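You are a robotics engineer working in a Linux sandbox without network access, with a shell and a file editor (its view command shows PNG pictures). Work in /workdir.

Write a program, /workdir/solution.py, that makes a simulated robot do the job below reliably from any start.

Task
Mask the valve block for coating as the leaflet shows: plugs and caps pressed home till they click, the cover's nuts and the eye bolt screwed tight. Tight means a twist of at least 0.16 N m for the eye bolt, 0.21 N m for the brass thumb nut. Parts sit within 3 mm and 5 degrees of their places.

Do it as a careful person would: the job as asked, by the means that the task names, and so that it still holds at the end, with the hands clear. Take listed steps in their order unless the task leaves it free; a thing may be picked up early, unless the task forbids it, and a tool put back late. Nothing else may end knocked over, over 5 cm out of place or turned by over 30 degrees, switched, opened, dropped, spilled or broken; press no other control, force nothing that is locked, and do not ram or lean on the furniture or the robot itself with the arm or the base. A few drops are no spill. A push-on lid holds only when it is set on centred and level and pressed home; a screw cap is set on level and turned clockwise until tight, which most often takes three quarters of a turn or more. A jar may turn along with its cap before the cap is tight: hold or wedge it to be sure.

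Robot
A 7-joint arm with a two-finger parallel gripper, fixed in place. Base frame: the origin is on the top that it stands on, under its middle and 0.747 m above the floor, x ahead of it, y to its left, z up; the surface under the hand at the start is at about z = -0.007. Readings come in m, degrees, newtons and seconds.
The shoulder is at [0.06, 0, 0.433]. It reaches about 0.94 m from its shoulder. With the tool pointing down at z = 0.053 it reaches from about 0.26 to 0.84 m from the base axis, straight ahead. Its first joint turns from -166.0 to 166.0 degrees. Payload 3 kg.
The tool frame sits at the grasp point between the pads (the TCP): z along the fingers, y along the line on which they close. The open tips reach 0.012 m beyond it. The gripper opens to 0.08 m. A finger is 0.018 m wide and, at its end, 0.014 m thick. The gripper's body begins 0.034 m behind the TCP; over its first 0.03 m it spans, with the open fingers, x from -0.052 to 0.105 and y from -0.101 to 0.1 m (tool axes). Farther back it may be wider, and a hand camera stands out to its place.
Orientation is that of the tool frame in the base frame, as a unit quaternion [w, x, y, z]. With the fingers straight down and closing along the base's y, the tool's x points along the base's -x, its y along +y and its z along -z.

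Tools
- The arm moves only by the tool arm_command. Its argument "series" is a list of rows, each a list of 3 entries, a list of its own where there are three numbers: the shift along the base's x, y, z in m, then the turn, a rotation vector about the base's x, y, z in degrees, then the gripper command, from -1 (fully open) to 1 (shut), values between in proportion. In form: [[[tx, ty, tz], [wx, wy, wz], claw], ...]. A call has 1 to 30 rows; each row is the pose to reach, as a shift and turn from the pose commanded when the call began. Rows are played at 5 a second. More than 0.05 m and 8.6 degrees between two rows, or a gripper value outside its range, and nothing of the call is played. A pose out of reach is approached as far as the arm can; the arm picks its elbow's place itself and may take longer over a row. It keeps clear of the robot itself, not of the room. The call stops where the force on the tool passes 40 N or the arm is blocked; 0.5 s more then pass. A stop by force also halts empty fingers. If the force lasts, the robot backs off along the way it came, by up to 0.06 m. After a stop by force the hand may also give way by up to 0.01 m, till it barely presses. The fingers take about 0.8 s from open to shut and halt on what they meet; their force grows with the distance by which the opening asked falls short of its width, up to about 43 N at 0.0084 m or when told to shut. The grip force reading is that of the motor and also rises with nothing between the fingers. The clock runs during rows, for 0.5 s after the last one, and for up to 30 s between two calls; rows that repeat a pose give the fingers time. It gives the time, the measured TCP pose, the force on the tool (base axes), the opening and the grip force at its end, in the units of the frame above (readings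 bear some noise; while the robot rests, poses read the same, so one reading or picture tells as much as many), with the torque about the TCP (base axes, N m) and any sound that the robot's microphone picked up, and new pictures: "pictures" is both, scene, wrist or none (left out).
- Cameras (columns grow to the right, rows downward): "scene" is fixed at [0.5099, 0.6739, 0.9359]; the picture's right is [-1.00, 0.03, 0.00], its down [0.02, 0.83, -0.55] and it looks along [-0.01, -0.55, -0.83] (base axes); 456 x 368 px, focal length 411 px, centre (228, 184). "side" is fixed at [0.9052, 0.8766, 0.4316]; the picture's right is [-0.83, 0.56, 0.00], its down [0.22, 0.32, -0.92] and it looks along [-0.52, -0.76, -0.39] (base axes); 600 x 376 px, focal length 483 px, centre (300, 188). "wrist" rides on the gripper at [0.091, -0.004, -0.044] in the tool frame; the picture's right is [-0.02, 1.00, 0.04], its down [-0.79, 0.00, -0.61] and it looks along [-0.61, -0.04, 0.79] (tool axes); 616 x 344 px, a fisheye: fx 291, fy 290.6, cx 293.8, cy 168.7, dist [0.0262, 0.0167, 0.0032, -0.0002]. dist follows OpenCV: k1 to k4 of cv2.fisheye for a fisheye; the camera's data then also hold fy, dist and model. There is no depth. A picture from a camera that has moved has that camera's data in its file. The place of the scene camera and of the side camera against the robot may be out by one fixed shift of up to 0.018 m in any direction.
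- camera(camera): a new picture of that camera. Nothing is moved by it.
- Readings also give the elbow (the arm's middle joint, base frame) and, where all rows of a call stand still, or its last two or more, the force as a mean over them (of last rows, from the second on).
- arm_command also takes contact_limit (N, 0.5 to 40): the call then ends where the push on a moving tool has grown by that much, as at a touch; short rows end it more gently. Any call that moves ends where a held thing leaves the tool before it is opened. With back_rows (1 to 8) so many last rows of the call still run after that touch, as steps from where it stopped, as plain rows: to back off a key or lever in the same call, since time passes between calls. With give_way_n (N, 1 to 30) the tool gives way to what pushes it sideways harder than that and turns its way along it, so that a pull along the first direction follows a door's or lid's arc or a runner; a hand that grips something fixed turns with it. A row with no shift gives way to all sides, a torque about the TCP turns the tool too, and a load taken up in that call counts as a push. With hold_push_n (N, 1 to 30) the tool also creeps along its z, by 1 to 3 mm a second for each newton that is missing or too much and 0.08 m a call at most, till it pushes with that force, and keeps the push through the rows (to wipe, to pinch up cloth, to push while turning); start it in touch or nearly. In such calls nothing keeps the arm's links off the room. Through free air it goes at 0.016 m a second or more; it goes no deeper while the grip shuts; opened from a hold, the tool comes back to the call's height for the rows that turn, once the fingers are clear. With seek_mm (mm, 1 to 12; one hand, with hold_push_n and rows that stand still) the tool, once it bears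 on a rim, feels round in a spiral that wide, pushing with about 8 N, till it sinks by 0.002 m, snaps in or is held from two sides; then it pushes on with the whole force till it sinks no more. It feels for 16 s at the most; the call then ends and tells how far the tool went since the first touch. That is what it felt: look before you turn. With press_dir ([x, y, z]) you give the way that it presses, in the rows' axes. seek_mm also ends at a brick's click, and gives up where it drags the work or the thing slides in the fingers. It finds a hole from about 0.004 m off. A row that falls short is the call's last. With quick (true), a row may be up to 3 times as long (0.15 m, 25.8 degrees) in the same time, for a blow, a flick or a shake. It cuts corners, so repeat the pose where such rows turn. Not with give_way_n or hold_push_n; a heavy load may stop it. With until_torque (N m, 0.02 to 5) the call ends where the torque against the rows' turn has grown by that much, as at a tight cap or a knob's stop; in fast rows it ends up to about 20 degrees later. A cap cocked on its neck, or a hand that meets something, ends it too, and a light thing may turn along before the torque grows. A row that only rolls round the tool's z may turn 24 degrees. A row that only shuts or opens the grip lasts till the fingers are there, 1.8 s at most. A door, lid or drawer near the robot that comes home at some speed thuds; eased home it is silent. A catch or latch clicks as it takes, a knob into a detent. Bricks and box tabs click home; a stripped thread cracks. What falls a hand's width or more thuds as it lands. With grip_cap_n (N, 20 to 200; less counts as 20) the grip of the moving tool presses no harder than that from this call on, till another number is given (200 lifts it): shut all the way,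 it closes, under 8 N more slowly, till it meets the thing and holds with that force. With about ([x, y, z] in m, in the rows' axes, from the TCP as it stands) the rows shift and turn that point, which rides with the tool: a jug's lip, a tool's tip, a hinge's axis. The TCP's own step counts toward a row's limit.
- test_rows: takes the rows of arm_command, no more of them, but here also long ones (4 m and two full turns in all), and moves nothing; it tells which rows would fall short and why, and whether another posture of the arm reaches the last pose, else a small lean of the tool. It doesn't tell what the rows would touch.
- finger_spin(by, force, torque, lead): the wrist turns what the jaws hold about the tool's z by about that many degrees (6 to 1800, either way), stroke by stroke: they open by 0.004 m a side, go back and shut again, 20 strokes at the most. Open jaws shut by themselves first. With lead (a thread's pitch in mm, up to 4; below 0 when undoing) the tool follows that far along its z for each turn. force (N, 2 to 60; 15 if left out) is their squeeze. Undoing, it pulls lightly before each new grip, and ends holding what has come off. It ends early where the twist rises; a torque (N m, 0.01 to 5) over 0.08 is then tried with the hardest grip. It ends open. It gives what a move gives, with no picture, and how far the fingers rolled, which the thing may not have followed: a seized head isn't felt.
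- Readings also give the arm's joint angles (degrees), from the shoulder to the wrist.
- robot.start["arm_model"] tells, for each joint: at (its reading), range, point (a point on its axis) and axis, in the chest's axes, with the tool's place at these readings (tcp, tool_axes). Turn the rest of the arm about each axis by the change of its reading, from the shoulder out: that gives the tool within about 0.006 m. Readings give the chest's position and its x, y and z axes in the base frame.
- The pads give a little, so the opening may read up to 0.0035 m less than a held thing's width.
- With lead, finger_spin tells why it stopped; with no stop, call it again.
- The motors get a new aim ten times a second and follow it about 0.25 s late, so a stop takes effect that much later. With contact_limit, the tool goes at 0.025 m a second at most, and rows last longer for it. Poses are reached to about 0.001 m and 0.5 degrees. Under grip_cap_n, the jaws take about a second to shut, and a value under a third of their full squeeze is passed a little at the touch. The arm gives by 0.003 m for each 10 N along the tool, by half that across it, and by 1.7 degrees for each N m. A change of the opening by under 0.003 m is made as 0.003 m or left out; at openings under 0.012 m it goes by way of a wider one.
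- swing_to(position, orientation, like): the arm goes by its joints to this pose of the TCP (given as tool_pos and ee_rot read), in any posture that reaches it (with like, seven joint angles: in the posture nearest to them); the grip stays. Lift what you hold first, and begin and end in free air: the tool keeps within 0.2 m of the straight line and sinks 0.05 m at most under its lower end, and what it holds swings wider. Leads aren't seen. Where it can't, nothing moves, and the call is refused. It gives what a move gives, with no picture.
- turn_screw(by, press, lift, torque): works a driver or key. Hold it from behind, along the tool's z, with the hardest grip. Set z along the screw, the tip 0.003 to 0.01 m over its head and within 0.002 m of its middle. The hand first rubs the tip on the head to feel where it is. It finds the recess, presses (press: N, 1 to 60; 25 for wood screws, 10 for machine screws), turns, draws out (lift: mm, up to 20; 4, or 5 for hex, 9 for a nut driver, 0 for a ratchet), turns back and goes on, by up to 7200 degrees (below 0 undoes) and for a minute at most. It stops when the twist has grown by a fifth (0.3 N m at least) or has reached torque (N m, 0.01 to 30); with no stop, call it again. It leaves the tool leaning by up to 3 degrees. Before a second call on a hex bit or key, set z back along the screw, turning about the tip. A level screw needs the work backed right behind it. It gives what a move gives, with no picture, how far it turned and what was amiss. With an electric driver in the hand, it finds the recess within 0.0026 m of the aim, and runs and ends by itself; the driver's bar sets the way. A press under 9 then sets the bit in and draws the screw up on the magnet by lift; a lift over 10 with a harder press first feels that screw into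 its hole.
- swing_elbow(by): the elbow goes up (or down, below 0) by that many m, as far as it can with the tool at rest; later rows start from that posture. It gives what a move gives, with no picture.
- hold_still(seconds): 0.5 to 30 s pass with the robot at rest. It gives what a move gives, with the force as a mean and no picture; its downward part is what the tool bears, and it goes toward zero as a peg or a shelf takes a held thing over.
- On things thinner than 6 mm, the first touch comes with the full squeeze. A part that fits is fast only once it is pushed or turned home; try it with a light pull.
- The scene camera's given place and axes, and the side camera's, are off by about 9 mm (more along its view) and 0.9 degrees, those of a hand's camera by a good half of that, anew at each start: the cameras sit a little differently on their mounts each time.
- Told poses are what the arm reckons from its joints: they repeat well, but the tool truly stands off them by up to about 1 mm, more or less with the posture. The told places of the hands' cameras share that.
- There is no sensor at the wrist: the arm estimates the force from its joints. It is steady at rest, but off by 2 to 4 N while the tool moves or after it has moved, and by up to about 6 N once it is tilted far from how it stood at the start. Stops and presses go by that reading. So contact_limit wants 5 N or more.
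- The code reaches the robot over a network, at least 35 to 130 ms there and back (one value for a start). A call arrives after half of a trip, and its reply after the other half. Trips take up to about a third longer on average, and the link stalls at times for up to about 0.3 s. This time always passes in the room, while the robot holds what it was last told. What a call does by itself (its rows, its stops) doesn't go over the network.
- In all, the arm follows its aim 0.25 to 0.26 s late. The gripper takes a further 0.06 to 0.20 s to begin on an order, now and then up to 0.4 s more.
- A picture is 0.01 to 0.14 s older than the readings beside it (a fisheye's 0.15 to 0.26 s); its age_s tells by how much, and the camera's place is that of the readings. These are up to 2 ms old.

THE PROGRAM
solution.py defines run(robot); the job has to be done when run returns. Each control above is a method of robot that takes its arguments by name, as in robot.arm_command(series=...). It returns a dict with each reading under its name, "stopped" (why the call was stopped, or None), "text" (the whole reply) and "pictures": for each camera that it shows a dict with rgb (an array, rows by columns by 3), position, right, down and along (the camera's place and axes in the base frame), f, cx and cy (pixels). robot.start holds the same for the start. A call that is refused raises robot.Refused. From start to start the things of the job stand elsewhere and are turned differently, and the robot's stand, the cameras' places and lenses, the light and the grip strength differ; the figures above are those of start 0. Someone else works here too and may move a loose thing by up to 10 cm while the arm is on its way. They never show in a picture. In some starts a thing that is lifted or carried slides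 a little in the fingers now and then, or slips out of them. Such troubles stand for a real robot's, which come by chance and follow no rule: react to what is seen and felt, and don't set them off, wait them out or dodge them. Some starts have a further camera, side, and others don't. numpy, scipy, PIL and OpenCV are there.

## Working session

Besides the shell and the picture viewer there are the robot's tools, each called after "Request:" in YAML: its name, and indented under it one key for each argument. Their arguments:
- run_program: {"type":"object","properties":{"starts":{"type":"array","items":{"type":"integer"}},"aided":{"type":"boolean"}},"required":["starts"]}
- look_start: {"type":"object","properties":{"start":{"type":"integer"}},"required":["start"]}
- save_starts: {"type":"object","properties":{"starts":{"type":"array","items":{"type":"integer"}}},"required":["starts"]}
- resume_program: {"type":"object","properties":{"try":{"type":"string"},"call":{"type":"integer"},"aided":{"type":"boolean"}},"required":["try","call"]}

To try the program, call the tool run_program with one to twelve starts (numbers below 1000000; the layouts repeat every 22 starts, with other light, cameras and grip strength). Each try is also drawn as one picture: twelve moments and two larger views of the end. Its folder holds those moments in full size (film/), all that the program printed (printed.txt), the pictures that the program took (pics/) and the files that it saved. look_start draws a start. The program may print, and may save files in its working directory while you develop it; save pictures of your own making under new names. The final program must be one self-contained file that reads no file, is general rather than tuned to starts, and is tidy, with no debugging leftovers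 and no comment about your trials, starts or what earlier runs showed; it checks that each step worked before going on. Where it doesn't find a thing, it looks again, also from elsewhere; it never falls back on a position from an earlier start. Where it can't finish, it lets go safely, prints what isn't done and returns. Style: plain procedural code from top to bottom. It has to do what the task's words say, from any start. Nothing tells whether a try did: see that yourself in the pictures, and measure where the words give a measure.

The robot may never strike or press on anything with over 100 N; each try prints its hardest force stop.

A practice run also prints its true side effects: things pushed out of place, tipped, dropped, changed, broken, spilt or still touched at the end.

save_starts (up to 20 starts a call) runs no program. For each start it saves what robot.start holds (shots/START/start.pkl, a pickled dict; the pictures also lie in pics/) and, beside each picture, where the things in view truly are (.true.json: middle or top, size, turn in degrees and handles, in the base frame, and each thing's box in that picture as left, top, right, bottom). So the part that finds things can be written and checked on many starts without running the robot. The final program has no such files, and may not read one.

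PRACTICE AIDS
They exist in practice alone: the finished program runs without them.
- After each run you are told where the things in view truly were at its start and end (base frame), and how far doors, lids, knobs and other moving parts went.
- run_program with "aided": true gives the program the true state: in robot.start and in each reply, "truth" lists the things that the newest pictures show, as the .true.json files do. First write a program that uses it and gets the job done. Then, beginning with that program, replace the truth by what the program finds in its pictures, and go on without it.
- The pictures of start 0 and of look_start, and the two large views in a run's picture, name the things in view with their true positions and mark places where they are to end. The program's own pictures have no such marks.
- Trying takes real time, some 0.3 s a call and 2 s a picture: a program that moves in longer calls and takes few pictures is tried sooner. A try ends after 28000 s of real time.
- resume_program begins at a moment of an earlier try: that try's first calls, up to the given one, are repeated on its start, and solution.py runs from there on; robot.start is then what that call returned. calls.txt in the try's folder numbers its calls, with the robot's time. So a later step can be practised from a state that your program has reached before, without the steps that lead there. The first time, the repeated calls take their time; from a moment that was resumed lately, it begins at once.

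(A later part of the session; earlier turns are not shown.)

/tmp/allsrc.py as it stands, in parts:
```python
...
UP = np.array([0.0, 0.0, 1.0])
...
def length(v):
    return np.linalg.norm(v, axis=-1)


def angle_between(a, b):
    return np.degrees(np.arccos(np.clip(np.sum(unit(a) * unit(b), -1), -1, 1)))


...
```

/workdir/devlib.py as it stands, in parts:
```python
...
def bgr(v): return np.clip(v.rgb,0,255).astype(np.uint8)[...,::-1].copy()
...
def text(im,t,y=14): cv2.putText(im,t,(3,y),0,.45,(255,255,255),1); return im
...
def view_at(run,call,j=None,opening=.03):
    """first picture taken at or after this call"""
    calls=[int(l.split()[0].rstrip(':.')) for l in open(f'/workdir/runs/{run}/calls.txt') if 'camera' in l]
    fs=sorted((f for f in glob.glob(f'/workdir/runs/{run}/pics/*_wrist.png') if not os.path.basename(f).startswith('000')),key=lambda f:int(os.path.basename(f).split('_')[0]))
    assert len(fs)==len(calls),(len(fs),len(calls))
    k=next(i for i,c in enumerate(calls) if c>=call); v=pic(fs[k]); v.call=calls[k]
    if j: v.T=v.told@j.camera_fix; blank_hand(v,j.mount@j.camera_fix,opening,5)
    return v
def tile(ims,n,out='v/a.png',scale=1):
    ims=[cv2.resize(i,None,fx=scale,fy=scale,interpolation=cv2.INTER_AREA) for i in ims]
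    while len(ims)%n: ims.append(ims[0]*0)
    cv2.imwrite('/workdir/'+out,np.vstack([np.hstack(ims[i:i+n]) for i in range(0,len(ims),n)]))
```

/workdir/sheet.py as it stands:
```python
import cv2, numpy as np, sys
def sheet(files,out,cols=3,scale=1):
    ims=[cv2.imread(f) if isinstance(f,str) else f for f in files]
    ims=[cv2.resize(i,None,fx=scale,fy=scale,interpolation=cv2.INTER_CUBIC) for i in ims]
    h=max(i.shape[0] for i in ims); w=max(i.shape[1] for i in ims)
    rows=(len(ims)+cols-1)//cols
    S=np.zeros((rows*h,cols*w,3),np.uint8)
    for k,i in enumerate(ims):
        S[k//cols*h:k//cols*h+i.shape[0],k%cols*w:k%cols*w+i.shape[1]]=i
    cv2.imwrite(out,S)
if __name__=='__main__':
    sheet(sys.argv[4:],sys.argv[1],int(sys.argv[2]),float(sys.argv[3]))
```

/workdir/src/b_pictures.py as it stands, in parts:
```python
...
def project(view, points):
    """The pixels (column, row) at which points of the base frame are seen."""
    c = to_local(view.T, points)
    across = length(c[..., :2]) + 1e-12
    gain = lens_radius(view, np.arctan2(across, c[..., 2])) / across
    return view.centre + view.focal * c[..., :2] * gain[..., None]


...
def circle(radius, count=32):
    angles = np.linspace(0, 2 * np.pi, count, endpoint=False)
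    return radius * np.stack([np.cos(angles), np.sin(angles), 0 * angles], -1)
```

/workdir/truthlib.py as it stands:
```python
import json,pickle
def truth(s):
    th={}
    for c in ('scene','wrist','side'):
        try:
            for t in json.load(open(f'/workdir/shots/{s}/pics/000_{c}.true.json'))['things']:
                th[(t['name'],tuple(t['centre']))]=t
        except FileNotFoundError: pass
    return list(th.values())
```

Request:
run_program:
  starts: [190,191,192,193,194,195,196,197,198,199,200,201]

```text
start 190: the program ran to its end; ended at 1847 s after 1089 calls; force stops 1, the hardest at 40 N; side effects: none; picture: runs/053_start190/film.png
truly, at the start (base frame, m): flange cover middle [0.343, -0.11, 0.006], turned 65.0 degrees; red masking plug middle [0.814, -0.065, 0.012], turned 58.0 degrees; red masking plug middle [0.766, -0.044, 0.012], turned 96.0 degrees; blue masking plug middle [0.354, 0.142, 0.008], turned -20.0 degrees; blue masking plug middle [0.805, 0.216, 0.008], turned 112.0 degrees; blue masking plug middle [0.889, 0.109, 0.008], turned 119.0 degrees; green masking plug middle [0.62, 0.086, 0.007], turned -42.0 degrees; green masking plug middle [0.481, 0.112, 0.007], turned -50.0 degrees; yellow stud cap middle [0.3, 0.175, 0.007], turned 171.0 degrees; yellow stud cap middle [0.429, 0.127, 0.007], turned 165.0 degrees; yellow stud cap middle [0.523, 0.012, 0.007], turned 127.0 degrees; yellow stud cap middle [0.884, 0.047, 0.007], turned -5.0 degrees; brass thumb nut middle [0.572, 0.013, 0.008], turned 161.0 degrees; brass thumb nut middle [0.387, 0.383, 0.008], turned -91.0 degrees; eye bolt middle [0.721, 0.257, 0.007], turned -99.0 degrees
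truly, at the end (base frame, m): flange cover middle [0.393, 0.245, 0.052], turned 167.0 degrees; red masking plug middle [0.611, 0.195, 0.046], turned -117.0 degrees; red masking plug middle [0.542, 0.211, 0.046], turned 39.0 degrees; blue masking plug middle [0.567, 0.162, 0.046], turned -83.0 degrees; blue masking plug middle [0.507, 0.219, 0.046], turned 74.0 degrees; blue masking plug middle [0.551, 0.251, 0.046], turned 37.0 degrees; green masking plug middle [0.576, 0.203, 0.046], turned 52.0 degrees; green masking plug middle [0.533, 0.17, 0.046], turned -110.0 degrees; yellow stud cap middle [0.62, 0.238, 0.054], turned -134.0 degrees; yellow stud cap middle [0.517, 0.261, 0.054], turned 176.0 degrees; yellow stud cap middle [0.498, 0.176, 0.054], turned -45.0 degrees; yellow stud cap middle [0.601, 0.153, 0.054], turned -154.0 degrees; brass thumb nut middle [0.383, 0.208, 0.068], turned 118.0 degrees; brass thumb nut middle [0.4, 0.281, 0.068], turned -59.0 degrees; eye bolt middle [0.464, 0.233, 0.055], turned 153.0 degrees; valve block middle [0.493, 0.222, 0.036], turned -13.0 degrees

start 191: the program ran to its end; ended at 1782 s after 1061 calls; force stops 3, the hardest at 40 N; side effects: none; picture: runs/053_start191/film.png
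truly, at the start (base frame, m): flange cover middle [0.282, -0.144, -0.003], turned 56.0 degrees; red masking plug middle [0.587, -0.293, 0.004], turned 20.0 degrees; red masking plug middle [0.771, -0.294, 0.004], turned 158.0 degrees; blue masking plug middle [0.517, -0.206, 0.0], turned 156.0 degrees; blue masking plug middle [0.663, -0.079, 0.0], turned -4.0 degrees; blue masking plug middle [0.522, -0.335, 0.0], turned -120.0 degrees; green masking plug middle [0.38, -0.229, -0.001], turned -80.0 degrees; green masking plug middle [0.589, -0.376, -0.001], turned -69.0 degrees; yellow stud cap middle [0.717, -0.37, -0.001], turned -163.0 degrees; yellow stud cap middle [0.741, -0.057, -0.001], turned -19.0 degrees; yellow stud cap middle [0.418, -0.173, -0.001], turned 170.0 degrees; yellow stud cap middle [0.83, -0.09, -0.001], turned 15.0 degrees; brass thumb nut middle [0.3, 0.105, 0.0], turned -138.0 degrees; brass thumb nut middle [0.249, 0.142, 0.0], turned 93.0 degrees; eye bolt middle [0.657, -0.383, -0.001], turned 108.0 degrees; valve block middle [0.463, -0.08, 0.026], turned -14.0 degrees
truly, at the end (base frame, m): flange cover middle [0.366, -0.058, 0.042], turned 166.0 degrees; red masking plug middle [0.574, -0.108, 0.036], turned 18.0 degrees; red masking plug middle [0.508, -0.092, 0.036], turned -40.0 degrees; blue masking plug middle [0.518, -0.054, 0.036], turned -38.0 degrees; blue masking plug middle [0.532, -0.139, 0.036], turned -92.0 degrees; blue masking plug middle [0.476, -0.084, 0.036], turned -109.0 degrees; green masking plug middle [0.541, -0.1, 0.036], turned 6.0 degrees; green masking plug middle [0.499, -0.131, 0.036], turned -109.0 degrees; yellow stud cap middle [0.584, -0.068, 0.045], turned 141.0 degrees; yellow stud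 cap middle [0.466, -0.125, 0.045], turned -1.0 degrees; yellow stud cap middle [0.485, -0.044, 0.044], turned -46.0 degrees; yellow stud cap middle [0.564, -0.148, 0.044], turned 16.0 degrees; brass thumb nut middle [0.358, -0.092, 0.057], turned 174.0 degrees; brass thumb nut middle [0.374, -0.023, 0.057], turned 40.0 degrees; eye bolt middle [0.434, -0.07, 0.045], turned -99.0 degrees; valve block middle [0.462, -0.081, 0.026], turned -14.0 degrees

start 192: the program ran to its end; ended at 2134 s after 1273 calls; force stops 1, the hardest at 40 N; side effects: none; picture: runs/053_start192/film.png
truly, at the start (base frame, m): flange cover middle [0.465, 0.032, 0.004], turned 141.0 degrees; red masking plug middle [0.359, 0.184, 0.01], turned -84.0 degrees; red masking plug middle [0.455, 0.588, 0.01], turned 7.0 degrees; blue masking plug middle [0.557, 0.561, 0.006], turned -125.0 degrees; blue masking plug middle [0.397, 0.206, 0.006], turned -8.0 degrees; blue masking plug middle [0.338, 0.244, 0.006], turned 80.0 degrees; green masking plug middle [0.222, 0.423, 0.005], turned -143.0 degrees; green masking plug middle [0.378, 0.543, 0.005], turned 150.0 degrees; yellow stud cap middle [0.226, 0.049, 0.005], turned -90.0 degrees; yellow stud cap middle [0.576, 0.247, 0.005], turned 15.0 degrees; yellow stud cap middle [0.447, 0.237, 0.005], turned -162.0 degrees; yellow stud cap middle [0.568, 0.357, 0.005], turned 165.0 degrees; brass thumb nut middle [0.333, 0.007, 0.006], turned -94.0 degrees; brass thumb nut middle [0.519, 0.184, 0.006], turned 110.0 degrees; eye bolt middle [0.469, 0.339, 0.005], turned 12.0 degrees; plug holder middle [0.458, 0.452, 0.044], turned 16.0 degrees
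truly, at the end (base frame, m): flange cover middle [0.203, 0.19, 0.048], turned 52.0 degrees; red masking plug middle [0.332, 0.361, 0.042], turned -94.0 degrees; red masking plug middle [0.291, 0.307, 0.042], turned -20.0 degrees; blue masking plug middle [0.344, 0.31, 0.042], turned -131.0 degrees; blue masking plug middle [0.271, 0.28, 0.042], turned -48.0 degrees; blue masking plug middle [0.26, 0.331, 0.042], turned -146.0 degrees; green masking plug middle [0.312, 0.334, 0.042], turned 169.0 degrees; green masking plug middle [0.323, 0.283, 0.042], turned -72.0 degrees; yellow stud cap middle [0.304, 0.255, 0.05], turned 10.0 degrees; yellow stud cap middle [0.299, 0.386, 0.05], turned -103.0 degrees; yellow stud cap middle [0.238, 0.306, 0.05], turned 21.0 degrees; yellow stud cap middle [0.366, 0.336, 0.05], turned -151.0 degrees; brass thumb nut middle [0.174, 0.212, 0.064], turned -168.0 degrees; brass thumb nut middle [0.231, 0.169, 0.064], turned 95.0 degrees; eye bolt middle [0.241, 0.248, 0.051], turned -151.0 degrees; valve block middle [0.263, 0.269, 0.032], turned 53.0 degrees
Trying again, since a swing ended short: the held thing left the tool; the commanded pose is now the measured one.

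start 193: the program ran to its end; ended at 1709 s after 1071 calls; force stops 0; side effects: none; picture: runs/053_start193/film.png
truly, at the start (base frame, m): flange cover middle [0.225, 0.298, 0.007], turned 125.0 degrees; red masking plug middle [0.794, 0.148, 0.013], turned 92.0 degrees; red masking plug middle [0.497, 0.093, 0.013], turned -135.0 degrees; blue masking plug middle [0.751, 0.092, 0.009], turned -68.0 degrees; blue masking plug middle [0.601, 0.032, 0.009], turned -79.0 degrees; blue masking plug middle [0.436, 0.131, 0.009], turned 74.0 degrees; green masking plug middle [0.592, 0.346, 0.008], turned 38.0 degrees; green masking plug middle [0.823, 0.337, 0.008], turned 49.0 degrees; yellow stud cap middle [0.367, 0.015, 0.008], turned 164.0 degrees; yellow stud cap middle [0.349, 0.098, 0.008], turned 89.0 degrees; yellow stud cap middle [0.636, 0.136, 0.008], turned -152.0 degrees; yellow stud cap middle [0.582, 0.144, 0.008], turned 51.0 degrees; brass thumb nut middle [0.267, 0.227, 0.009], turned 100.0 degrees; brass thumb nut middle [0.587, 0.097, 0.009], turned 141.0 degrees; eye bolt middle [0.84, 0.065, 0.008], turned -149.0 degrees; valve block middle [0.443, 0.233, 0.036], turned 6.0 degrees
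truly, at the end (base frame, m): flange cover middle [0.341, 0.221, 0.052], turned 6.0 degrees; red masking plug middle [0.491, 0.238, 0.046], turned 42.0 degrees; red masking plug middle [0.56, 0.246, 0.046], turned -41.0 degrees; blue masking plug middle [0.53, 0.202, 0.046], turned -97.0 degrees; blue masking plug middle [0.457, 0.234, 0.046], turned 75.0 degrees; blue masking plug middle [0.486, 0.279, 0.046], turned 144.0 degrees; green masking plug middle [0.495, 0.198, 0.046], turned 33.0 degrees; green masking plug middle [0.525, 0.242, 0.046], turned -74.0 degrees; yellow stud cap middle [0.461, 0.192, 0.054], turned 3.0 degrees; yellow stud cap middle [0.452, 0.277, 0.054], turned -157.0 degrees; yellow stud cap middle [0.555, 0.288, 0.054], turned -121.0 degrees; yellow stud cap middle [0.564, 0.204, 0.054], turned -33.0 degrees; brass thumb nut middle [0.337, 0.258, 0.068], turned -115.0 degrees; brass thumb nut middle [0.345, 0.185, 0.068], turned 81.0 degrees; eye bolt middle [0.412, 0.233, 0.055], turned 148.0 degrees; valve block middle [0.442, 0.233, 0.036], turned 6.0 degrees
Trying again, since the cap is not to be seen between the fingers.

start 194: the program ran to its end; ended at 1771 s after 1104 calls; force stops 0; side effects: none; picture: runs/053_start194/film.png
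truly, at the start (base frame, m): flange cover middle [0.053, 0.48, 0.0], turned 88.0 degrees; red masking plug middle [0.614, 0.356, 0.006], turned -160.0 degrees; red masking plug middle [0.645, 0.146, 0.006], turned -133.0 degrees; blue masking plug middle [0.791, 0.093, 0.003], turned -90.0 degrees; blue masking plug middle [0.586, 0.099, 0.003], turned -71.0 degrees; blue masking plug middle [0.798, 0.144, 0.003], turned 62.0 degrees; green masking plug middle [0.846, 0.256, 0.001], turned 56.0 degrees; green masking plug middle [0.661, 0.062, 0.001], turned -143.0 degrees; yellow stud cap middle [0.146, 0.423, 0.002], turned 35.0 degrees; yellow stud cap middle [0.698, 0.139, 0.002], turned 146.0 degrees; yellow stud cap middle [0.313, 0.013, 0.002], turned -55.0 degrees; yellow stud cap middle [0.459, 0.08, 0.002], turned 47.0 degrees; brass thumb nut middle [0.687, 0.321, 0.002], turned -126.0 degrees; brass thumb nut middle [0.35, 0.076, 0.002], turned -44.0 degrees; eye bolt middle [0.519, 0.148, 0.001], turned 43.0 degrees; valve block middle [0.381, 0.281, 0.027], turned 33.0 degrees
truly, at the end (base frame, m): flange cover middle [0.299, 0.228, 0.042], turned 33.0 degrees; red masking plug middle [0.416, 0.303, 0.037], turned 29.0 degrees; red masking plug middle [0.47, 0.338, 0.037], turned -19.0 degrees; blue masking plug middle [0.463, 0.289, 0.037], turned 7.0 degrees; blue masking plug middle [0.389, 0.286, 0.037], turned 134.0 degrees; blue masking plug middle [0.396, 0.335, 0.037], turned 29.0 degrees; green masking plug middle [0.443, 0.321, 0.037], turned 149.0 degrees; green masking plug middle [0.437, 0.272, 0.037], turned 18.0 degrees; yellow stud cap middle [0.449, 0.371, 0.044], turned -122.0 degrees; yellow stud cap middle [0.491, 0.305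, 0.044], turned -159.0 degrees; yellow stud cap middle [0.411, 0.253, 0.044], turned -113.0 degrees; yellow stud cap middle [0.368, 0.319, 0.044], turned -167.0 degrees; brass thumb nut middle [0.281, 0.257, 0.057], turned -96.0 degrees; brass thumb nut middle [0.318, 0.2, 0.057], turned -26.0 degrees; eye bolt middle [0.353, 0.267, 0.045], turned -32.0 degrees; valve block middle [0.378, 0.279, 0.027], turned 33.0 degrees
Trying again, since the green no longer lies as it did.
Trying again, since the cap does not go onto its stud.

start 195: the program ran to its end; ended at 1713 s after 1058 calls; force stops 2, the hardest at 51 N; side effects: none; picture: runs/053_start195/film.png
truly, at the start (base frame, m): flange cover middle [0.102, 0.51, 0.006], turned -71.0 degrees; red masking plug middle [0.389, -0.131, 0.013], turned -92.0 degrees; red masking plug middle [0.607, -0.074, 0.013], turned 113.0 degrees; blue masking plug middle [0.633, -0.273, 0.009], turned 17.0 degrees; blue masking plug middle [0.336, -0.159, 0.009], turned -17.0 degrees; blue masking plug middle [0.562, -0.26, 0.009], turned -144.0 degrees; green masking plug middle [0.697, -0.201, 0.007], turned 39.0 degrees; green masking plug middle [0.452, -0.128, 0.007], turned 60.0 degrees; yellow stud cap middle [0.243, -0.007, 0.007], turned 74.0 degrees; yellow stud cap middle [0.283, 0.221, 0.007], turned 72.0 degrees; yellow stud cap middle [0.39, 0.306, 0.007], turned 174.0 degrees; yellow stud cap middle [0.656, -0.322, 0.007], turned -89.0 degrees; brass thumb nut middle [0.523, -0.387, 0.009], turned -15.0 degrees; brass thumb nut middle [0.434, -0.265, 0.009], turned 72.0 degrees; eye bolt middle [0.392, -0.24, 0.007], turned 121.0 degrees; plug holder middle [0.572, -0.149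, 0.011], turned 137.0 degrees
truly, at the end (base frame, m): flange cover middle [0.327, 0.14, 0.053], turned 149.0 degrees; red masking plug middle [0.52, 0.022, 0.046], turned -24.0 degrees; red masking plug middle [0.459, 0.06, 0.046], turned -34.0 degrees; blue masking plug middle [0.467, 0.005, 0.046], turned -28.0 degrees; blue masking plug middle [0.481, 0.095, 0.046], turned -35.0 degrees; blue masking plug middle [0.429, 0.078, 0.046], turned 82.0 degrees; green masking plug middle [0.437, 0.024, 0.046], turned -28.0 degrees; green masking plug middle [0.489, 0.041, 0.046], turned -6.0 degrees; yellow stud cap middle [0.542, 0.06, 0.055], turned -93.0 degrees; yellow stud cap middle [0.452, 0.116, 0.056], turned -175.0 degrees; yellow stud cap middle [0.406, 0.041, 0.055], turned -173.0 degrees; yellow stud cap middle [0.497, -0.015, 0.055], turned -153.0 degrees; brass thumb nut middle [0.347, 0.172, 0.069], turned 42.0 degrees; brass thumb nut middle [0.308, 0.108, 0.069], turned 133.0 degrees; eye bolt middle [0.392, 0.106, 0.056], turned 175.0 degrees; valve block middle [0.416, 0.086, 0.036], turned -32.0 degrees

start 196: the program ran to its end; ended at 1828 s after 1093 calls; force stops 1, the hardest at 40 N; side effects: none; picture: runs/053_start196/film.png
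truly, at the start (base frame, m): flange cover middle [0.486, 0.608, 0.001], turned -77.0 degrees; red masking plug middle [0.226, 0.235, 0.007], turned 74.0 degrees; red masking plug middle [0.286, 0.244, 0.007], turned 37.0 degrees; blue masking plug middle [0.56, 0.467, 0.004], turned 32.0 degrees; blue masking plug middle [0.313, 0.485, 0.004], turned 52.0 degrees; blue masking plug middle [0.015, 0.438, 0.004], turned -128.0 degrees; green masking plug middle [0.373, 0.521, 0.002], turned -159.0 degrees; green masking plug middle [0.463, 0.497, 0.002], turned -14.0 degrees; yellow stud cap middle [0.237, 0.539, 0.002], turned -53.0 degrees; yellow stud cap middle [0.703, 0.508, 0.002], turned 175.0 degrees; yellow stud cap middle [0.545, 0.562, 0.002], turned -122.0 degrees; yellow stud cap middle [0.194, 0.167, 0.002], turned 82.0 degrees; brass thumb nut middle [0.057, 0.404, 0.003], turned -14.0 degrees; brass thumb nut middle [0.05, 0.271, 0.003], turned -178.0 degrees; eye bolt middle [0.293, 0.414, 0.002], turned -168.0 degrees; valve block middle [0.465, 0.308, 0.028], turned 162.0 degrees
truly, at the end (base frame, m): flange cover middle [0.554, 0.279, 0.043], turned 163.0 degrees; red masking plug middle [0.362, 0.34, 0.037], turned -4.0 degrees; red masking plug middle [0.422, 0.321, 0.037], turned -112.0 degrees; blue masking plug middle [0.411, 0.286, 0.037], turned 61.0 degrees; blue masking plug middle [0.453, 0.312, 0.037], turned 37.0 degrees; blue masking plug middle [0.404, 0.366, 0.037], turned 24.0 degrees; green masking plug middle [0.434, 0.357, 0.037], turned 45.0 degrees; green masking plug middle [0.392, 0.331, 0.037], turned 159.0 degrees; yellow stud cap middle [0.35, 0.303, 0.045], turned 0.0 degrees; yellow stud cap middle [0.465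, 0.349, 0.045], turned -109.0 degrees; yellow stud cap middle [0.441, 0.274, 0.045], turned -147.0 degrees; yellow stud cap middle [0.374, 0.378, 0.045], turned -82.0 degrees; brass thumb nut middle [0.564, 0.311, 0.057], turned -115.0 degrees; brass thumb nut middle [0.543, 0.247, 0.057], turned 72.0 degrees; eye bolt middle [0.49, 0.295, 0.045], turned 0.0 degrees; valve block middle [0.465, 0.308, 0.028], turned 162.0 degrees

start 197: the program ran to its end; ended at 1324 s after 893 calls; force stops 1, the hardest at 40 N; side effects: none; picture: runs/053_start197/film.png
truly, at the start (base frame, m): flange cover middle [0.069, 0.454, 0.001], turned -73.0 degrees; red masking plug middle [0.844, 0.162, 0.007], turned 4.0 degrees; red masking plug middle [0.78, 0.274, 0.007], turned 124.0 degrees; blue masking plug middle [0.564, 0.066, 0.003], turned -31.0 degrees; blue masking plug middle [0.826, 0.011, 0.003], turned -25.0 degrees; blue masking plug middle [0.732, -0.036, 0.003], turned -154.0 degrees; green masking plug middle [0.584, 0.02, 0.002], turned 166.0 degrees; green masking plug middle [0.699, 0.081, 0.002], turned 130.0 degrees; yellow stud cap middle [0.251, 0.284, 0.002], turned -140.0 degrees; yellow stud cap middle [0.853, 0.234, 0.002], turned -131.0 degrees; yellow stud cap middle [0.275, 0.126, 0.002], turned -7.0 degrees; yellow stud cap middle [0.476, -0.024, 0.002], turned -17.0 degrees; brass thumb nut middle [0.448, 0.025, 0.003], turned 70.0 degrees; brass thumb nut middle [0.367, 0.084, 0.003], turned 153.0 degrees; eye bolt middle [0.889, 0.073, 0.002], turned 43.0 degrees
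truly, at the end (base frame, m): flange cover middle [0.069, 0.454, 0.001], turned -73.0 degrees; red masking plug middle [0.497, 0.206, 0.037], turned 51.0 degrees; red masking plug middle [0.561, 0.212, 0.037], turned -20.0 degrees; blue masking plug middle [0.466, 0.203, 0.037], turned -64.0 degrees; blue masking plug middle [0.494, 0.243, 0.037], turned -21.0 degrees; blue masking plug middle [0.533, 0.171, 0.037], turned -94.0 degrees; green masking plug middle [0.501, 0.168, 0.037], turned -94.0 degrees; yellow stud cap middle [0.557, 0.251, 0.044], turned 160.0 degrees; yellow stud cap middle [0.565, 0.173, 0.044], turned 75.0 degrees; yellow stud cap middle [0.47, 0.163, 0.044], turned 25.0 degrees; yellow stud cap middle [0.462, 0.242, 0.044], turned 7.0 degrees; brass thumb nut middle [0.448, 0.025, 0.003], turned 70.0 degrees; brass thumb nut middle [0.367, 0.084, 0.003], turned 153.0 degrees; eye bolt middle [0.889, 0.073, 0.002], turned 43.0 degrees
Trying again, since the cap is not to be seen between the fingers.
Stopped, since no cover is to be found that can be fitted. Not fitted: cover, nut, nut, eye bolt.

start 198: the program ran to its end; ended at 1844 s after 1089 calls; force stops 0; side effects: none; picture: runs/053_start198/film.png
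truly, at the start (base frame, m): flange cover middle [0.372, 0.278, -0.001], turned -148.0 degrees; red masking plug middle [0.263, 0.058, 0.006], turned -105.0 degrees; red masking plug middle [0.301, 0.184, 0.006], turned -90.0 degrees; blue masking plug middle [0.396, -0.001, 0.002], turned -71.0 degrees; blue masking plug middle [0.535, -0.034, 0.002], turned 147.0 degrees; blue masking plug middle [0.257, -0.032, 0.002], turned 137.0 degrees; green masking plug middle [0.401, -0.2, 0.001], turned -160.0 degrees; green masking plug middle [0.237, -0.188, 0.0], turned -33.0 degrees; yellow stud cap middle [0.352, -0.276, 0.001], turned -134.0 degrees; yellow stud cap middle [0.814, 0.333, 0.001], turned 55.0 degrees; yellow stud cap middle [0.497, 0.244, 0.001], turned 54.0 degrees; yellow stud cap middle [0.478, 0.362, 0.001], turned 35.0 degrees; brass thumb nut middle [0.381, 0.076, 0.002], turned 30.0 degrees; brass thumb nut middle [0.197, -0.25, 0.002], turned 51.0 degrees; eye bolt middle [0.473, -0.091, 0.001], turned 8.0 degrees; plug holder middle [0.328, -0.096, 0.004], turned -127.0 degrees
truly, at the end (base frame, m): flange cover middle [0.597, 0.231, 0.043], turned -120.0 degrees; red masking plug middle [0.494, 0.05, 0.037], turned -6.0 degrees; red masking plug middle [0.527, 0.107, 0.037], turned -33.0 degrees; blue masking plug middle [0.477, 0.098, 0.037], turned 139.0 degrees; blue masking plug middle [0.543, 0.135, 0.037], turned -18.0 degrees; blue masking plug middle [0.56, 0.088, 0.037], turned -86.0 degrees; green masking plug middle [0.493, 0.126, 0.037], turned -120.0 degrees; green masking plug middle [0.511, 0.078, 0.037], turned -101.0 degrees; yellow stud cap middle [0.53, 0.03, 0.044], turned -151.0 degrees; yellow stud cap middle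 [0.459, 0.07, 0.044], turned -28.0 degrees; yellow stud cap middle [0.578, 0.115, 0.044], turned -99.0 degrees; yellow stud cap middle [0.508, 0.155, 0.044], turned -66.0 degrees; brass thumb nut middle [0.567, 0.248, 0.058], turned 117.0 degrees; brass thumb nut middle [0.628, 0.214, 0.058], turned -154.0 degrees; eye bolt middle [0.567, 0.17, 0.045], turned -125.0 degrees; valve block middle [0.55, 0.147, 0.027], turned -120.0 degrees
Trying again, since a swing ended short: the held thing left the tool; the commanded pose is now the measured one.

start 199: the program ran to its end; ended at 1865 s after 1123 calls; force stops 2, the hardest at 51 N; side effects: none; picture: runs/053_start199/film.png
truly, at the start (base frame, m): flange cover middle [0.098, 0.496, 0.006], turned 69.0 degrees; red masking plug middle [0.751, 0.274, 0.012], turned -57.0 degrees; red masking plug middle [0.482, 0.153, 0.012], turned 90.0 degrees; blue masking plug middle [0.787, 0.069, 0.008], turned 148.0 degrees; blue masking plug middle [0.604, 0.096, 0.009], turned 27.0 degrees; blue masking plug middle [0.547, 0.061, 0.008], turned -37.0 degrees; green masking plug middle [0.749, 0.067, 0.007], turned -20.0 degrees; green masking plug middle [0.528, 0.13, 0.007], turned -70.0 degrees; yellow stud cap middle [0.32, 0.029, 0.007], turned -126.0 degrees; yellow stud cap middle [0.724, 0.107, 0.007], turned 46.0 degrees; yellow stud cap middle [0.471, 0.058, 0.007], turned 127.0 degrees; yellow stud cap middle [0.065, 0.264, 0.007], turned -101.0 degrees; brass thumb nut middle [0.296, 0.185, 0.008], turned 160.0 degrees; brass thumb nut middle [-0.007, 0.277, 0.008], turned -9.0 degrees; eye bolt middle [0.693, 0.321, 0.007], turned -177.0 degrees
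truly, at the end (base frame, m): flange cover middle [0.226, 0.3, 0.052], turned 5.0 degrees; red masking plug middle [0.377, 0.314, 0.045], turned -44.0 degrees; red masking plug middle [0.447, 0.321, 0.045], turned 156.0 degrees; blue masking plug middle [0.416, 0.277, 0.045], turned -16.0 degrees; blue masking plug middle [0.373, 0.355, 0.045], turned 24.0 degrees; blue masking plug middle [0.343, 0.311, 0.045], turned 137.0 degrees; green masking plug middle [0.381, 0.273, 0.045], turned -13.0 degrees; green masking plug middle [0.412, 0.317, 0.045], turned 10.0 degrees; yellow stud cap middle [0.338, 0.354, 0.054], turned -71.0 degrees; yellow stud cap middle [0.451, 0.278, 0.054], turned 3.0 degrees; yellow stud cap middle [0.443, 0.364, 0.054], turned 127.0 degrees; yellow stud cap middle [0.347, 0.268, 0.054], turned -65.0 degrees; brass thumb nut middle [0.23, 0.263, 0.067], turned -96.0 degrees; brass thumb nut middle [0.223, 0.336, 0.067], turned 117.0 degrees; eye bolt middle [0.297, 0.31, 0.054], turned 61.0 degrees; valve block middle [0.328, 0.309, 0.035], turned 6.0 degrees
Trying again, since a swing ended short: the held thing left the tool; the commanded pose is now the measured one.

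start 200: the program ran to its end; ended at 2032 s after 1262 calls; force stops 1, the hardest at 40 N; side effects: none; picture: runs/053_start200/film.png
truly, at the start (base frame, m): flange cover middle [0.287, -0.007, -0.002], turned -30.0 degrees; red masking plug middle [0.498, -0.478, 0.004], turned 132.0 degrees; red masking plug middle [0.53, -0.553, 0.004], turned 13.0 degrees; blue masking plug middle [0.641, -0.575, 0.0], turned 6.0 degrees; blue masking plug middle [0.695, -0.403, 0.0], turned 25.0 degrees; blue masking plug middle [0.619, -0.388, 0.0], turned 139.0 degrees; green masking plug middle [0.4, -0.329, -0.001], turned -42.0 degrees; green masking plug middle [0.542, -0.618, -0.001], turned 135.0 degrees; yellow stud cap middle [0.266, -0.196, -0.001], turned -102.0 degrees; yellow stud cap middle [0.289, -0.341, -0.001], turned 68.0 degrees; yellow stud cap middle [0.138, -0.178, -0.001], turned 80.0 degrees; yellow stud cap middle [0.595, -0.573, -0.001], turned -80.0 degrees; brass thumb nut middle [0.296, -0.232, 0.0], turned 151.0 degrees; brass thumb nut middle [0.657, -0.508, 0.0], turned -144.0 degrees; eye bolt middle [0.317, -0.42, -0.001], turned -30.0 degrees; leaflet middle [0.694, -0.078, 0.134], turned -47.0 degrees
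truly, at the end (base frame, m): flange cover middle [0.367, -0.137, 0.041], turned 141.0 degrees; red masking plug middle [0.535, -0.263, 0.035], turned 2.0 degrees; red masking plug middle [0.483, -0.223, 0.035], turned -103.0 degrees; blue masking plug middle [0.506, -0.192, 0.035], turned -17.0 degrees; blue masking plug middle [0.456, -0.203, 0.035], turned -138.0 degrees; blue masking plug middle [0.485, -0.274, 0.035], turned 169.0 degrees; green masking plug middle [0.509, -0.243, 0.035], turned -72.0 degrees; green masking plug middle [0.459, -0.254, 0.035], turned -72.0 degrees; yellow stud cap middle [0.431, -0.236, 0.043], turned 52.0 degrees; yellow stud cap middle [0.481, -0.171, 0.043], turned -88.0 degrees; yellow stud cap middle [0.511, -0.296, 0.043], turned -132.0 degrees; yellow stud cap middle [0.56, -0.231, 0.043], turned -98.0 degrees; brass thumb nut middle [0.346, -0.164, 0.056], turned 14.0 degrees; brass thumb nut middle [0.389, -0.108, 0.056], turned 158.0 degrees; eye bolt middle [0.424, -0.174, 0.044], turned 53.0 degrees; valve block middle [0.445, -0.195, 0.026], turned -37.0 degrees
Trying again, since a swing ended short: the held thing left the tool; the commanded pose is now the measured one.
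Trying again, since a swing ended short: the held thing left the tool; the commanded pose is now the measured one.

start 201: the program ran to its end; ended at 2208 s after 1202 calls; force stops 4, the hardest at 61 N; side effects: none; picture: runs/053_start201/film.png
truly, at the start (base frame, m): flange cover middle [0.413, 0.329, -0.001], turned 84.0 degrees; red masking plug middle [0.46, -0.387, 0.006], turned 141.0 degrees; red masking plug middle [0.271, -0.367, 0.006], turned -123.0 degrees; blue masking plug middle [0.139, -0.274, 0.002], turned 171.0 degrees; blue masking plug middle [0.221, -0.43, 0.002], turned -111.0 degrees; blue masking plug middle [0.407, -0.335, 0.002], turned -15.0 degrees; green masking plug middle [0.408, -0.536, 0.0], turned 161.0 degrees; green masking plug middle [0.27, -0.105, 0.0], turned 143.0 degrees; yellow stud cap middle [0.329, 0.104, 0.0], turned -122.0 degrees; yellow stud cap middle [0.224, 0.115, 0.0], turned -152.0 degrees; yellow stud cap middle [0.478, -0.44, 0.0], turned -135.0 degrees; yellow stud cap middle [0.161, -0.08, 0.0], turned 29.0 degrees; brass thumb nut middle [0.226, -0.254, 0.001], turned -119.0 degrees; brass thumb nut middle [0.174, -0.119, 0.001], turned -131.0 degrees; eye bolt middle [0.25, -0.53, 0.0], turned -72.0 degrees; plug holder middle [0.339, -0.364, 0.004], turned -88.0 degrees
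truly, at the end (base frame, m): flange cover middle [0.351, 0.014, 0.046], turned -86.0 degrees; red masking plug middle [0.366, -0.21, 0.039], turned -43.0 degrees; red masking plug middle [0.362, -0.14, 0.039], turned -38.0 degrees; blue masking plug middle [0.359, -0.104, 0.039], turned -141.0 degrees; blue masking plug middle [0.403, -0.137, 0.039], turned -90.0 degrees; blue masking plug middle [0.322, -0.177, 0.039], turned -178.0 degrees; green masking plug middle [0.32, -0.142, 0.039], turned -173.0 degrees; green masking plug middle [0.364, -0.175, 0.039], turned -5.0 degrees; yellow stud cap middle [0.403, -0.102, 0.047], turned 171.0 degrees; yellow stud cap middle [0.316, -0.107, 0.047], turned -11.0 degrees; yellow stud cap middle [0.323, -0.213, 0.049], turned -159.0 degrees; yellow stud cap middle [0.409, -0.207, 0.047], turned -121.0 degrees; brass thumb nut middle [0.314, 0.011, 0.061], turned -163.0 degrees; brass thumb nut middle [0.127, -0.106, 0.001], turned -80.0 degrees; eye bolt middle [0.25, -0.53, 0.0], turned -72.0 degrees; leaflet middle [0.586, -0.07, 0.135], turned -83.0 degrees
Trying again, since the green no longer lies as it did.
Trying again, since a swing ended short: the held thing left the tool; the commanded pose is now the measured one.
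Trying again, since the hand could not rise: stopped in row 4: the held thing left the tool; the commanded pose is now the measured one.
Trying again, since the block cannot be slid to a better place.
Trying again, since the block cannot be slid to a better place.
Trying again, since the block cannot be slid to a better place.
Trying again, since the block cannot be slid to a better place.
Trying again, since the block cannot be slid to a better place.
Trying again, since the block cannot be slid to a better place.
Trying again, since the block cannot be slid to a better place.
Trying again, since the block cannot be slid to a better place.
Trying again, since the block cannot be slid to a better place.
Trying again, since the block cannot be slid to a better place.
Trying again, since the block cannot be slid to a better place.
Trying again, since the block cannot be slid to a better place.
Trying again, since the block cannot be slid to a better place.
Trying again, since the block cannot be slid to a better place.
Stopped, since no try with a nut has worked. Not fitted: nut, eye bolt.
```

```bash
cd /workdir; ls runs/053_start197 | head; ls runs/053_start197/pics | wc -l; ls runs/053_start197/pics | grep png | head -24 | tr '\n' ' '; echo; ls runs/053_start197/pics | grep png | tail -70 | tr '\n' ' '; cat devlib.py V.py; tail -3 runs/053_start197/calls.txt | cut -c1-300
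```

```text
calls.txt
film
film.png
pics
printed.txt
solution.py
352
000_scene.png 000_side.png 000_wrist.png 003_wrist.png 007_wrist.png 010_wrist.png 014_wrist.png 017_wrist.png 021_wrist.png 024_wrist.png 028_wrist.png 031_wrist.png 035_wrist.png 038_wrist.png 042_wrist.png 045_wrist.png 049_wrist.png 054_wrist.png 057_wrist.png 061_wrist.png 065_wrist.png 071_wrist.png 087_wrist.png 090_wrist.png 
660_wrist.png 667_wrist.png 679_wrist.png 683_wrist.png 686_wrist.png 692_wrist.png 710_wrist.png 713_wrist.png 717_wrist.png 724_wrist.png 732_wrist.png 736_wrist.png 740_wrist.png 745_wrist.png 749_wrist.png 762_wrist.png 765_wrist.png 769_wrist.png 782_wrist.png 787_wrist.png 794_wrist.png 801_wrist.png 804_wrist.png 807_wrist.png 810_wrist.png 813_wrist.png 816_wrist.png 819_wrist.png 822_wrist.png 825_wrist.png 828_wrist.png 831_wrist.png 835_wrist.png 838_wrist.png 841_wrist.png 845_wrist.png 848_wrist.png 851_wrist.png 854_wrist.png 857_wrist.png 860_wrist.png 863_wrist.png 866_wrist.png 870_wrist.png 874_wrist.png 877_wrist.png 880_wrist.png 883_wrist.png 888_wrist.png 891_wrist.png 894_wrist.png 897_wrist.png 900_wrist.png 903_wrist.png 906_wrist.png 909_wrist.png 912_wrist.png 915_wrist.png 918_wrist.png 921_wrist.png 924_wrist.png 927_wrist.png 930_wrist.png 933_wrist.png 936_wrist.png 939_wrist.png 944_wrist.png 947_wrist.png 950_wrist.png 953_wrist.png import glob,pickle,sys,time,os,json
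import numpy as np, cv2
from sheet import sheet
from truthlib import truth
np.set_printoptions(precision=4,suppress=True,linewidth=200)
_src=''.join(open(f).read() for f in sorted(glob.glob('/workdir/src/*.py')))
open('/tmp/allsrc.py','w').write(_src)
exec(compile(_src,'/tmp/allsrc.py','exec'))
def rpose(r): return pose(Rotation.from_quat(r['ee_rot'],scalar_first=True).as_matrix(),r['tool_pos'])
def lookout(s):
    st,log=pickle.load(open(glob.glob(f'/workdir/runs/00[5-7]_start{s}/log.pkl')[0],'rb'))
    vs=[]
    for r,p in log:
        v=make_view(p); blank_hand(v,inverse(rpose(r))@v.told,.08,25); vs.append(v)
    return vs
def show(log): return np.clip(np.exp(log)-8,0,255).astype(np.uint8)[...,::-1].copy()
def gray(a,lo,hi): return cv2.cvtColor(np.clip((a-lo)/(hi-lo)*255,0,255).astype(np.uint8),cv2.COLOR_GRAY2BGR)
def pic(f):
    p=json.load(open(f.replace('.png','.json'))); p['rgb']=cv2.imread(f)[...,::-1]
    for k in('position','right','down','along','dist'):
        if k in p:p[k]=np.array(p[k])
    return make_view(p)
def drawbox(im,v,b,col=(0,255,0)):
    import itertools
    C=np.array(list(itertools.product((-1,1),repeat=3)))
    for a in C:
        for c in C:
            if (a!=c).sum()==1:
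                P=to_base(b.T,np.linspace(a,c,8)*b.half); cv2.polylines(im,[np.round(project(v,P)*8).astype(np.int32)],False,col,1,cv2.LINE_AA,3)
def bgr(v): return np.clip(v.rgb,0,255).astype(np.uint8)[...,::-1].copy()
def fat(d):
    v=Record(**d); v.rgb=v.rgb.astype(np.float32); v.log=np.log(cv2.GaussianBlur(v.rgb,(0,0),.6)+8); v.free=v.free.astype(np.float32); return v
def loadrun(d):
    job,views,close=pickle.load(open(d+'/log.pkl','rb'))
    return job,[fat(v) for v in views],[(p,fat(a),fat(b)) for p,a,b in close]
def overlay(j,v,kind,T,at,votes=True):
    c=part_crop(j,v,kind,at); im=bgr(c); im=np.uint8(np.clip(im*min(2.,110/(np.median(im.max(-1))+1)),0,255))
    if votes: cv2.drawContours(im,cv2.findContours(np.uint8(c.votes>0),1,1)[0],-1,(255,0,255),1)
    if T is not None:
        cv2.drawContours(im,cv2.findContours(silhouette(c,shape(j,kind),T),1,1)[0],-1,(255,255,255),1)
        cv2.circle(im,tuple(project(c,T[:3,3]).astype(int).tolist()),2,(0,255,255),-1)
    return im
NAMES={'red':'red','blu':'blue','gre':'green','yel':'cap','bra':'nut','eye':'eye bolt','fla':'cover'}
def text(im,t,y=14): cv2.putText(im,t,(3,y),0,.45,(255,255,255),1); return im
class Unp(pickle.Unpickler):
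    def find_class(s,m,n): return Record if n in('Record','SimpleNamespace') else super().find_class(m,n)
def ck(p): return Unp(open('/workdir/runs/'+p,'rb')).load()
def job_at(run,call):
    ns=sorted(int(f.split('_')[-1][:-4]) for f in glob.glob(f'/workdir/runs/{run}/ck_*.pkl'))
    n=max([n for n in ns if n<=call] or ns[:1]); return ck(f'{run}/ck_{n}.pkl')[0]
def view_at(run,call,j=None,opening=.03):
    """first picture taken at or after this call"""
    calls=[int(l.split()[0].rstrip(':.')) for l in open(f'/workdir/runs/{run}/calls.txt') if 'camera' in l]
    fs=sorted((f for f in glob.glob(f'/workdir/runs/{run}/pics/*_wrist.png') if not os.path.basename(f).startswith('000')),key=lambda f:int(os.path.basename(f).split('_')[0]))
    assert len(fs)==len(calls),(len(fs),len(calls))
    k=next(i for i,c in enumerate(calls) if c>=call); v=pic(fs[k]); v.call=calls[k]
    if j: v.T=v.told@j.camera_fix; blank_hand(v,j.mount@j.camera_fix,opening,5)
    return v
def tile(ims,n,out='v/a.png',scale=1):
    ims=[cv2.resize(i,None,fx=scale,fy=scale,interpolation=cv2.INTER_AREA) for i in ims]
    while len(ims)%n: ims.append(ims[0]*0)
    cv2.imwrite('/workdir/'+out,np.vstack([np.hstack(ims[i:i+n]) for i in range(0,len(ims),n)]))
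# V.py run:call ...  -> v/a.png
from devlib import *
ims=[]
for a in sys.argv[1:]:
    if ':' in a: run,a=a.split(':')
    v=view_at(run,int(a)); ims.append(text(bgr(v),f'{run} {v.call}'))
tile(ims,min(len(ims),2 if len(ims)<5 else 3),scale=1 if len(ims)<5 else .75)
891 1320.7 s hold_still
892 1320.8 s camera
893 1323.7 s arm_command
```

View /workdir/runs/053_start197/film.png

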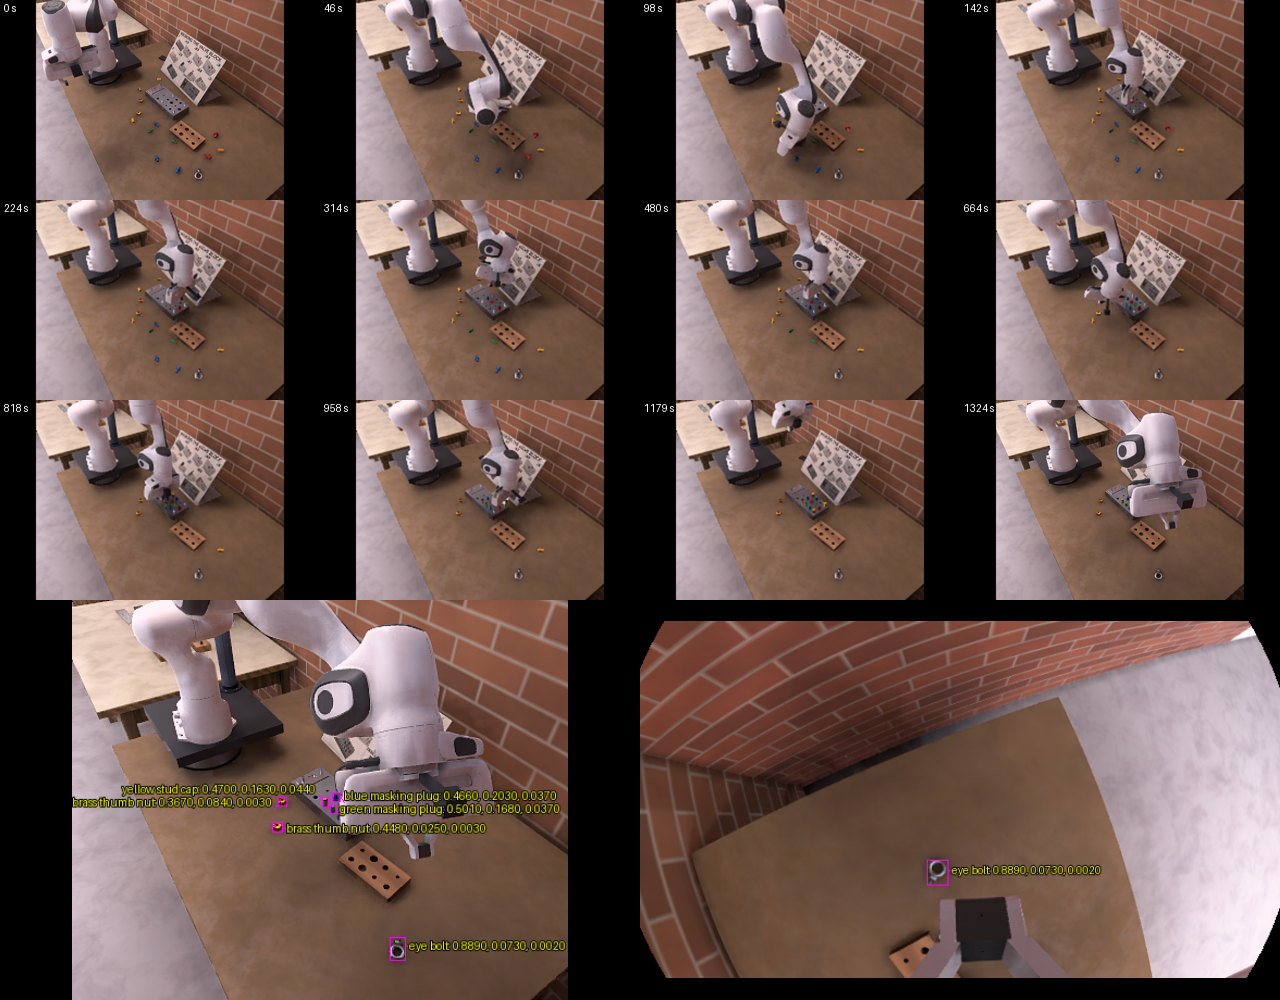

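```bash
cd /workdir && cat > t41.py <<'EOF'
from devlib import *
run='053_start197'; at=np.array([.069,.454,.005])
calls=[int(l.split()[0]) for l in open(f'runs/{run}/calls.txt') if 'camera' in l]
ims=[]
for c in calls:
    v=view_at(run,c); p=project(v,at)
    if 0<p[0]<616 and 0<p[1]<344 and angle_between(v.T[:3,2],at-v.T[:3,3])<60:
        s=v.T[:3,3]-at
        if length(s)<.72 and angle_between(s,UP)<58:
            print(c,p.round(),round(length(s),2),round(angle_between(s,UP)))
            im=bgr(v); cv2.circle(im,tuple(p.astype(int).tolist()),40,(0,255,0),1); ims.append(text(im,str(c)))
tile(ims[:9],3,scale=.75)
EOF
python3 t41.py
```

```text
3 [510. 148.] 0.66 44
6 [476. 121.] 0.58 38
9 [442. 223.] 0.56 40
15 [505. 254.] 0.72 53
746 [565. 203.] 0.53 57
749 [513.  29.] 0.62 44
758 [370.  31.] 0.55 35
773 [367. 105.] 0.48 22
776 [442.   5.] 0.53 34
824 [185. 303.] 0.68 49
831 [478. 305.] 0.61 43
840 [463. 123.] 0.55 35
843 [369. 105.] 0.48 22
846 [434.  71.] 0.35 36
849 [361.  78.] 0.49 26
852 [368. 105.] 0.48 22
858 [461. 123.] 0.55 35
```

View /workdir/v/a.png

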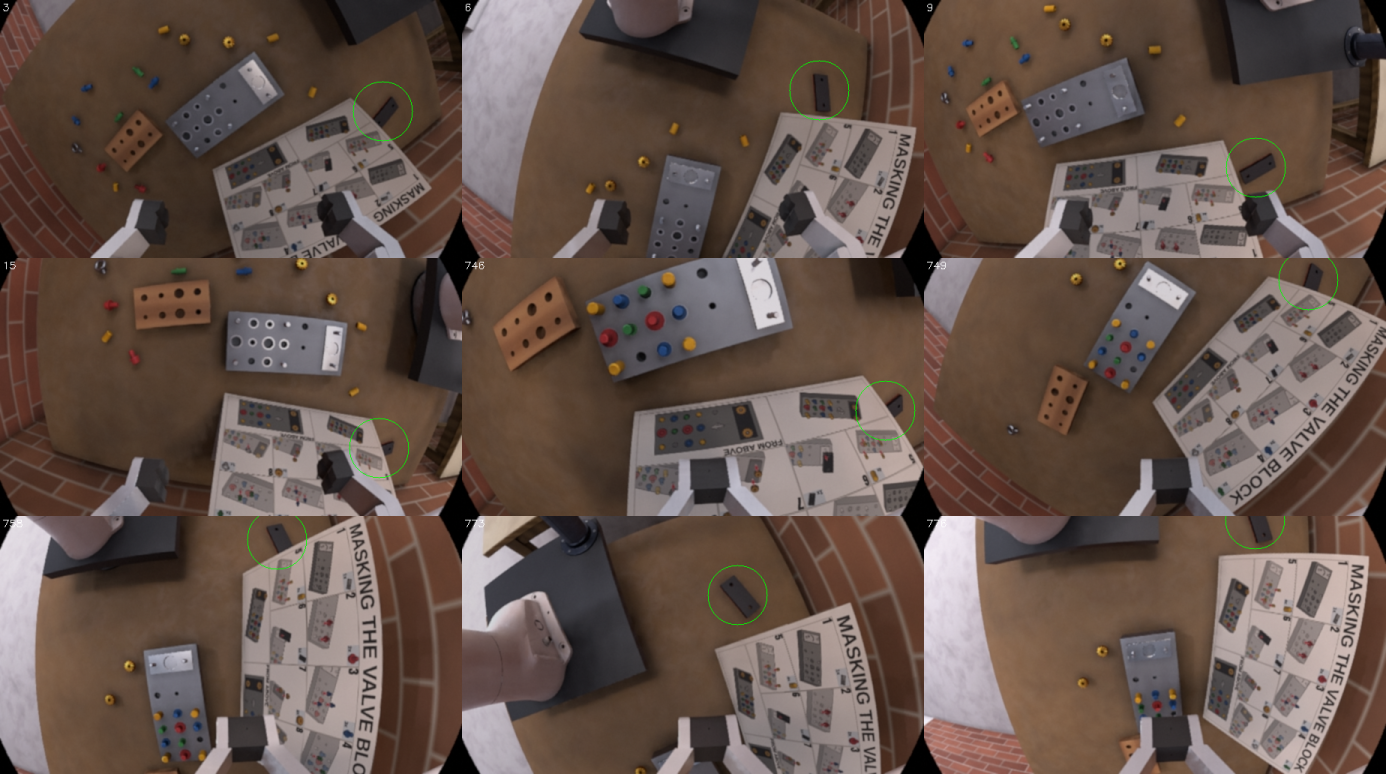

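Request:
save_starts:
  starts: [197,201]

```text
shots/197: start.pkl, pics/000_scene.true.json, pics/000_wrist.true.json, pics/000_side.true.json
shots/201: start.pkl, pics/000_scene.true.json, pics/000_wrist.true.json, pics/000_side.true.json
```

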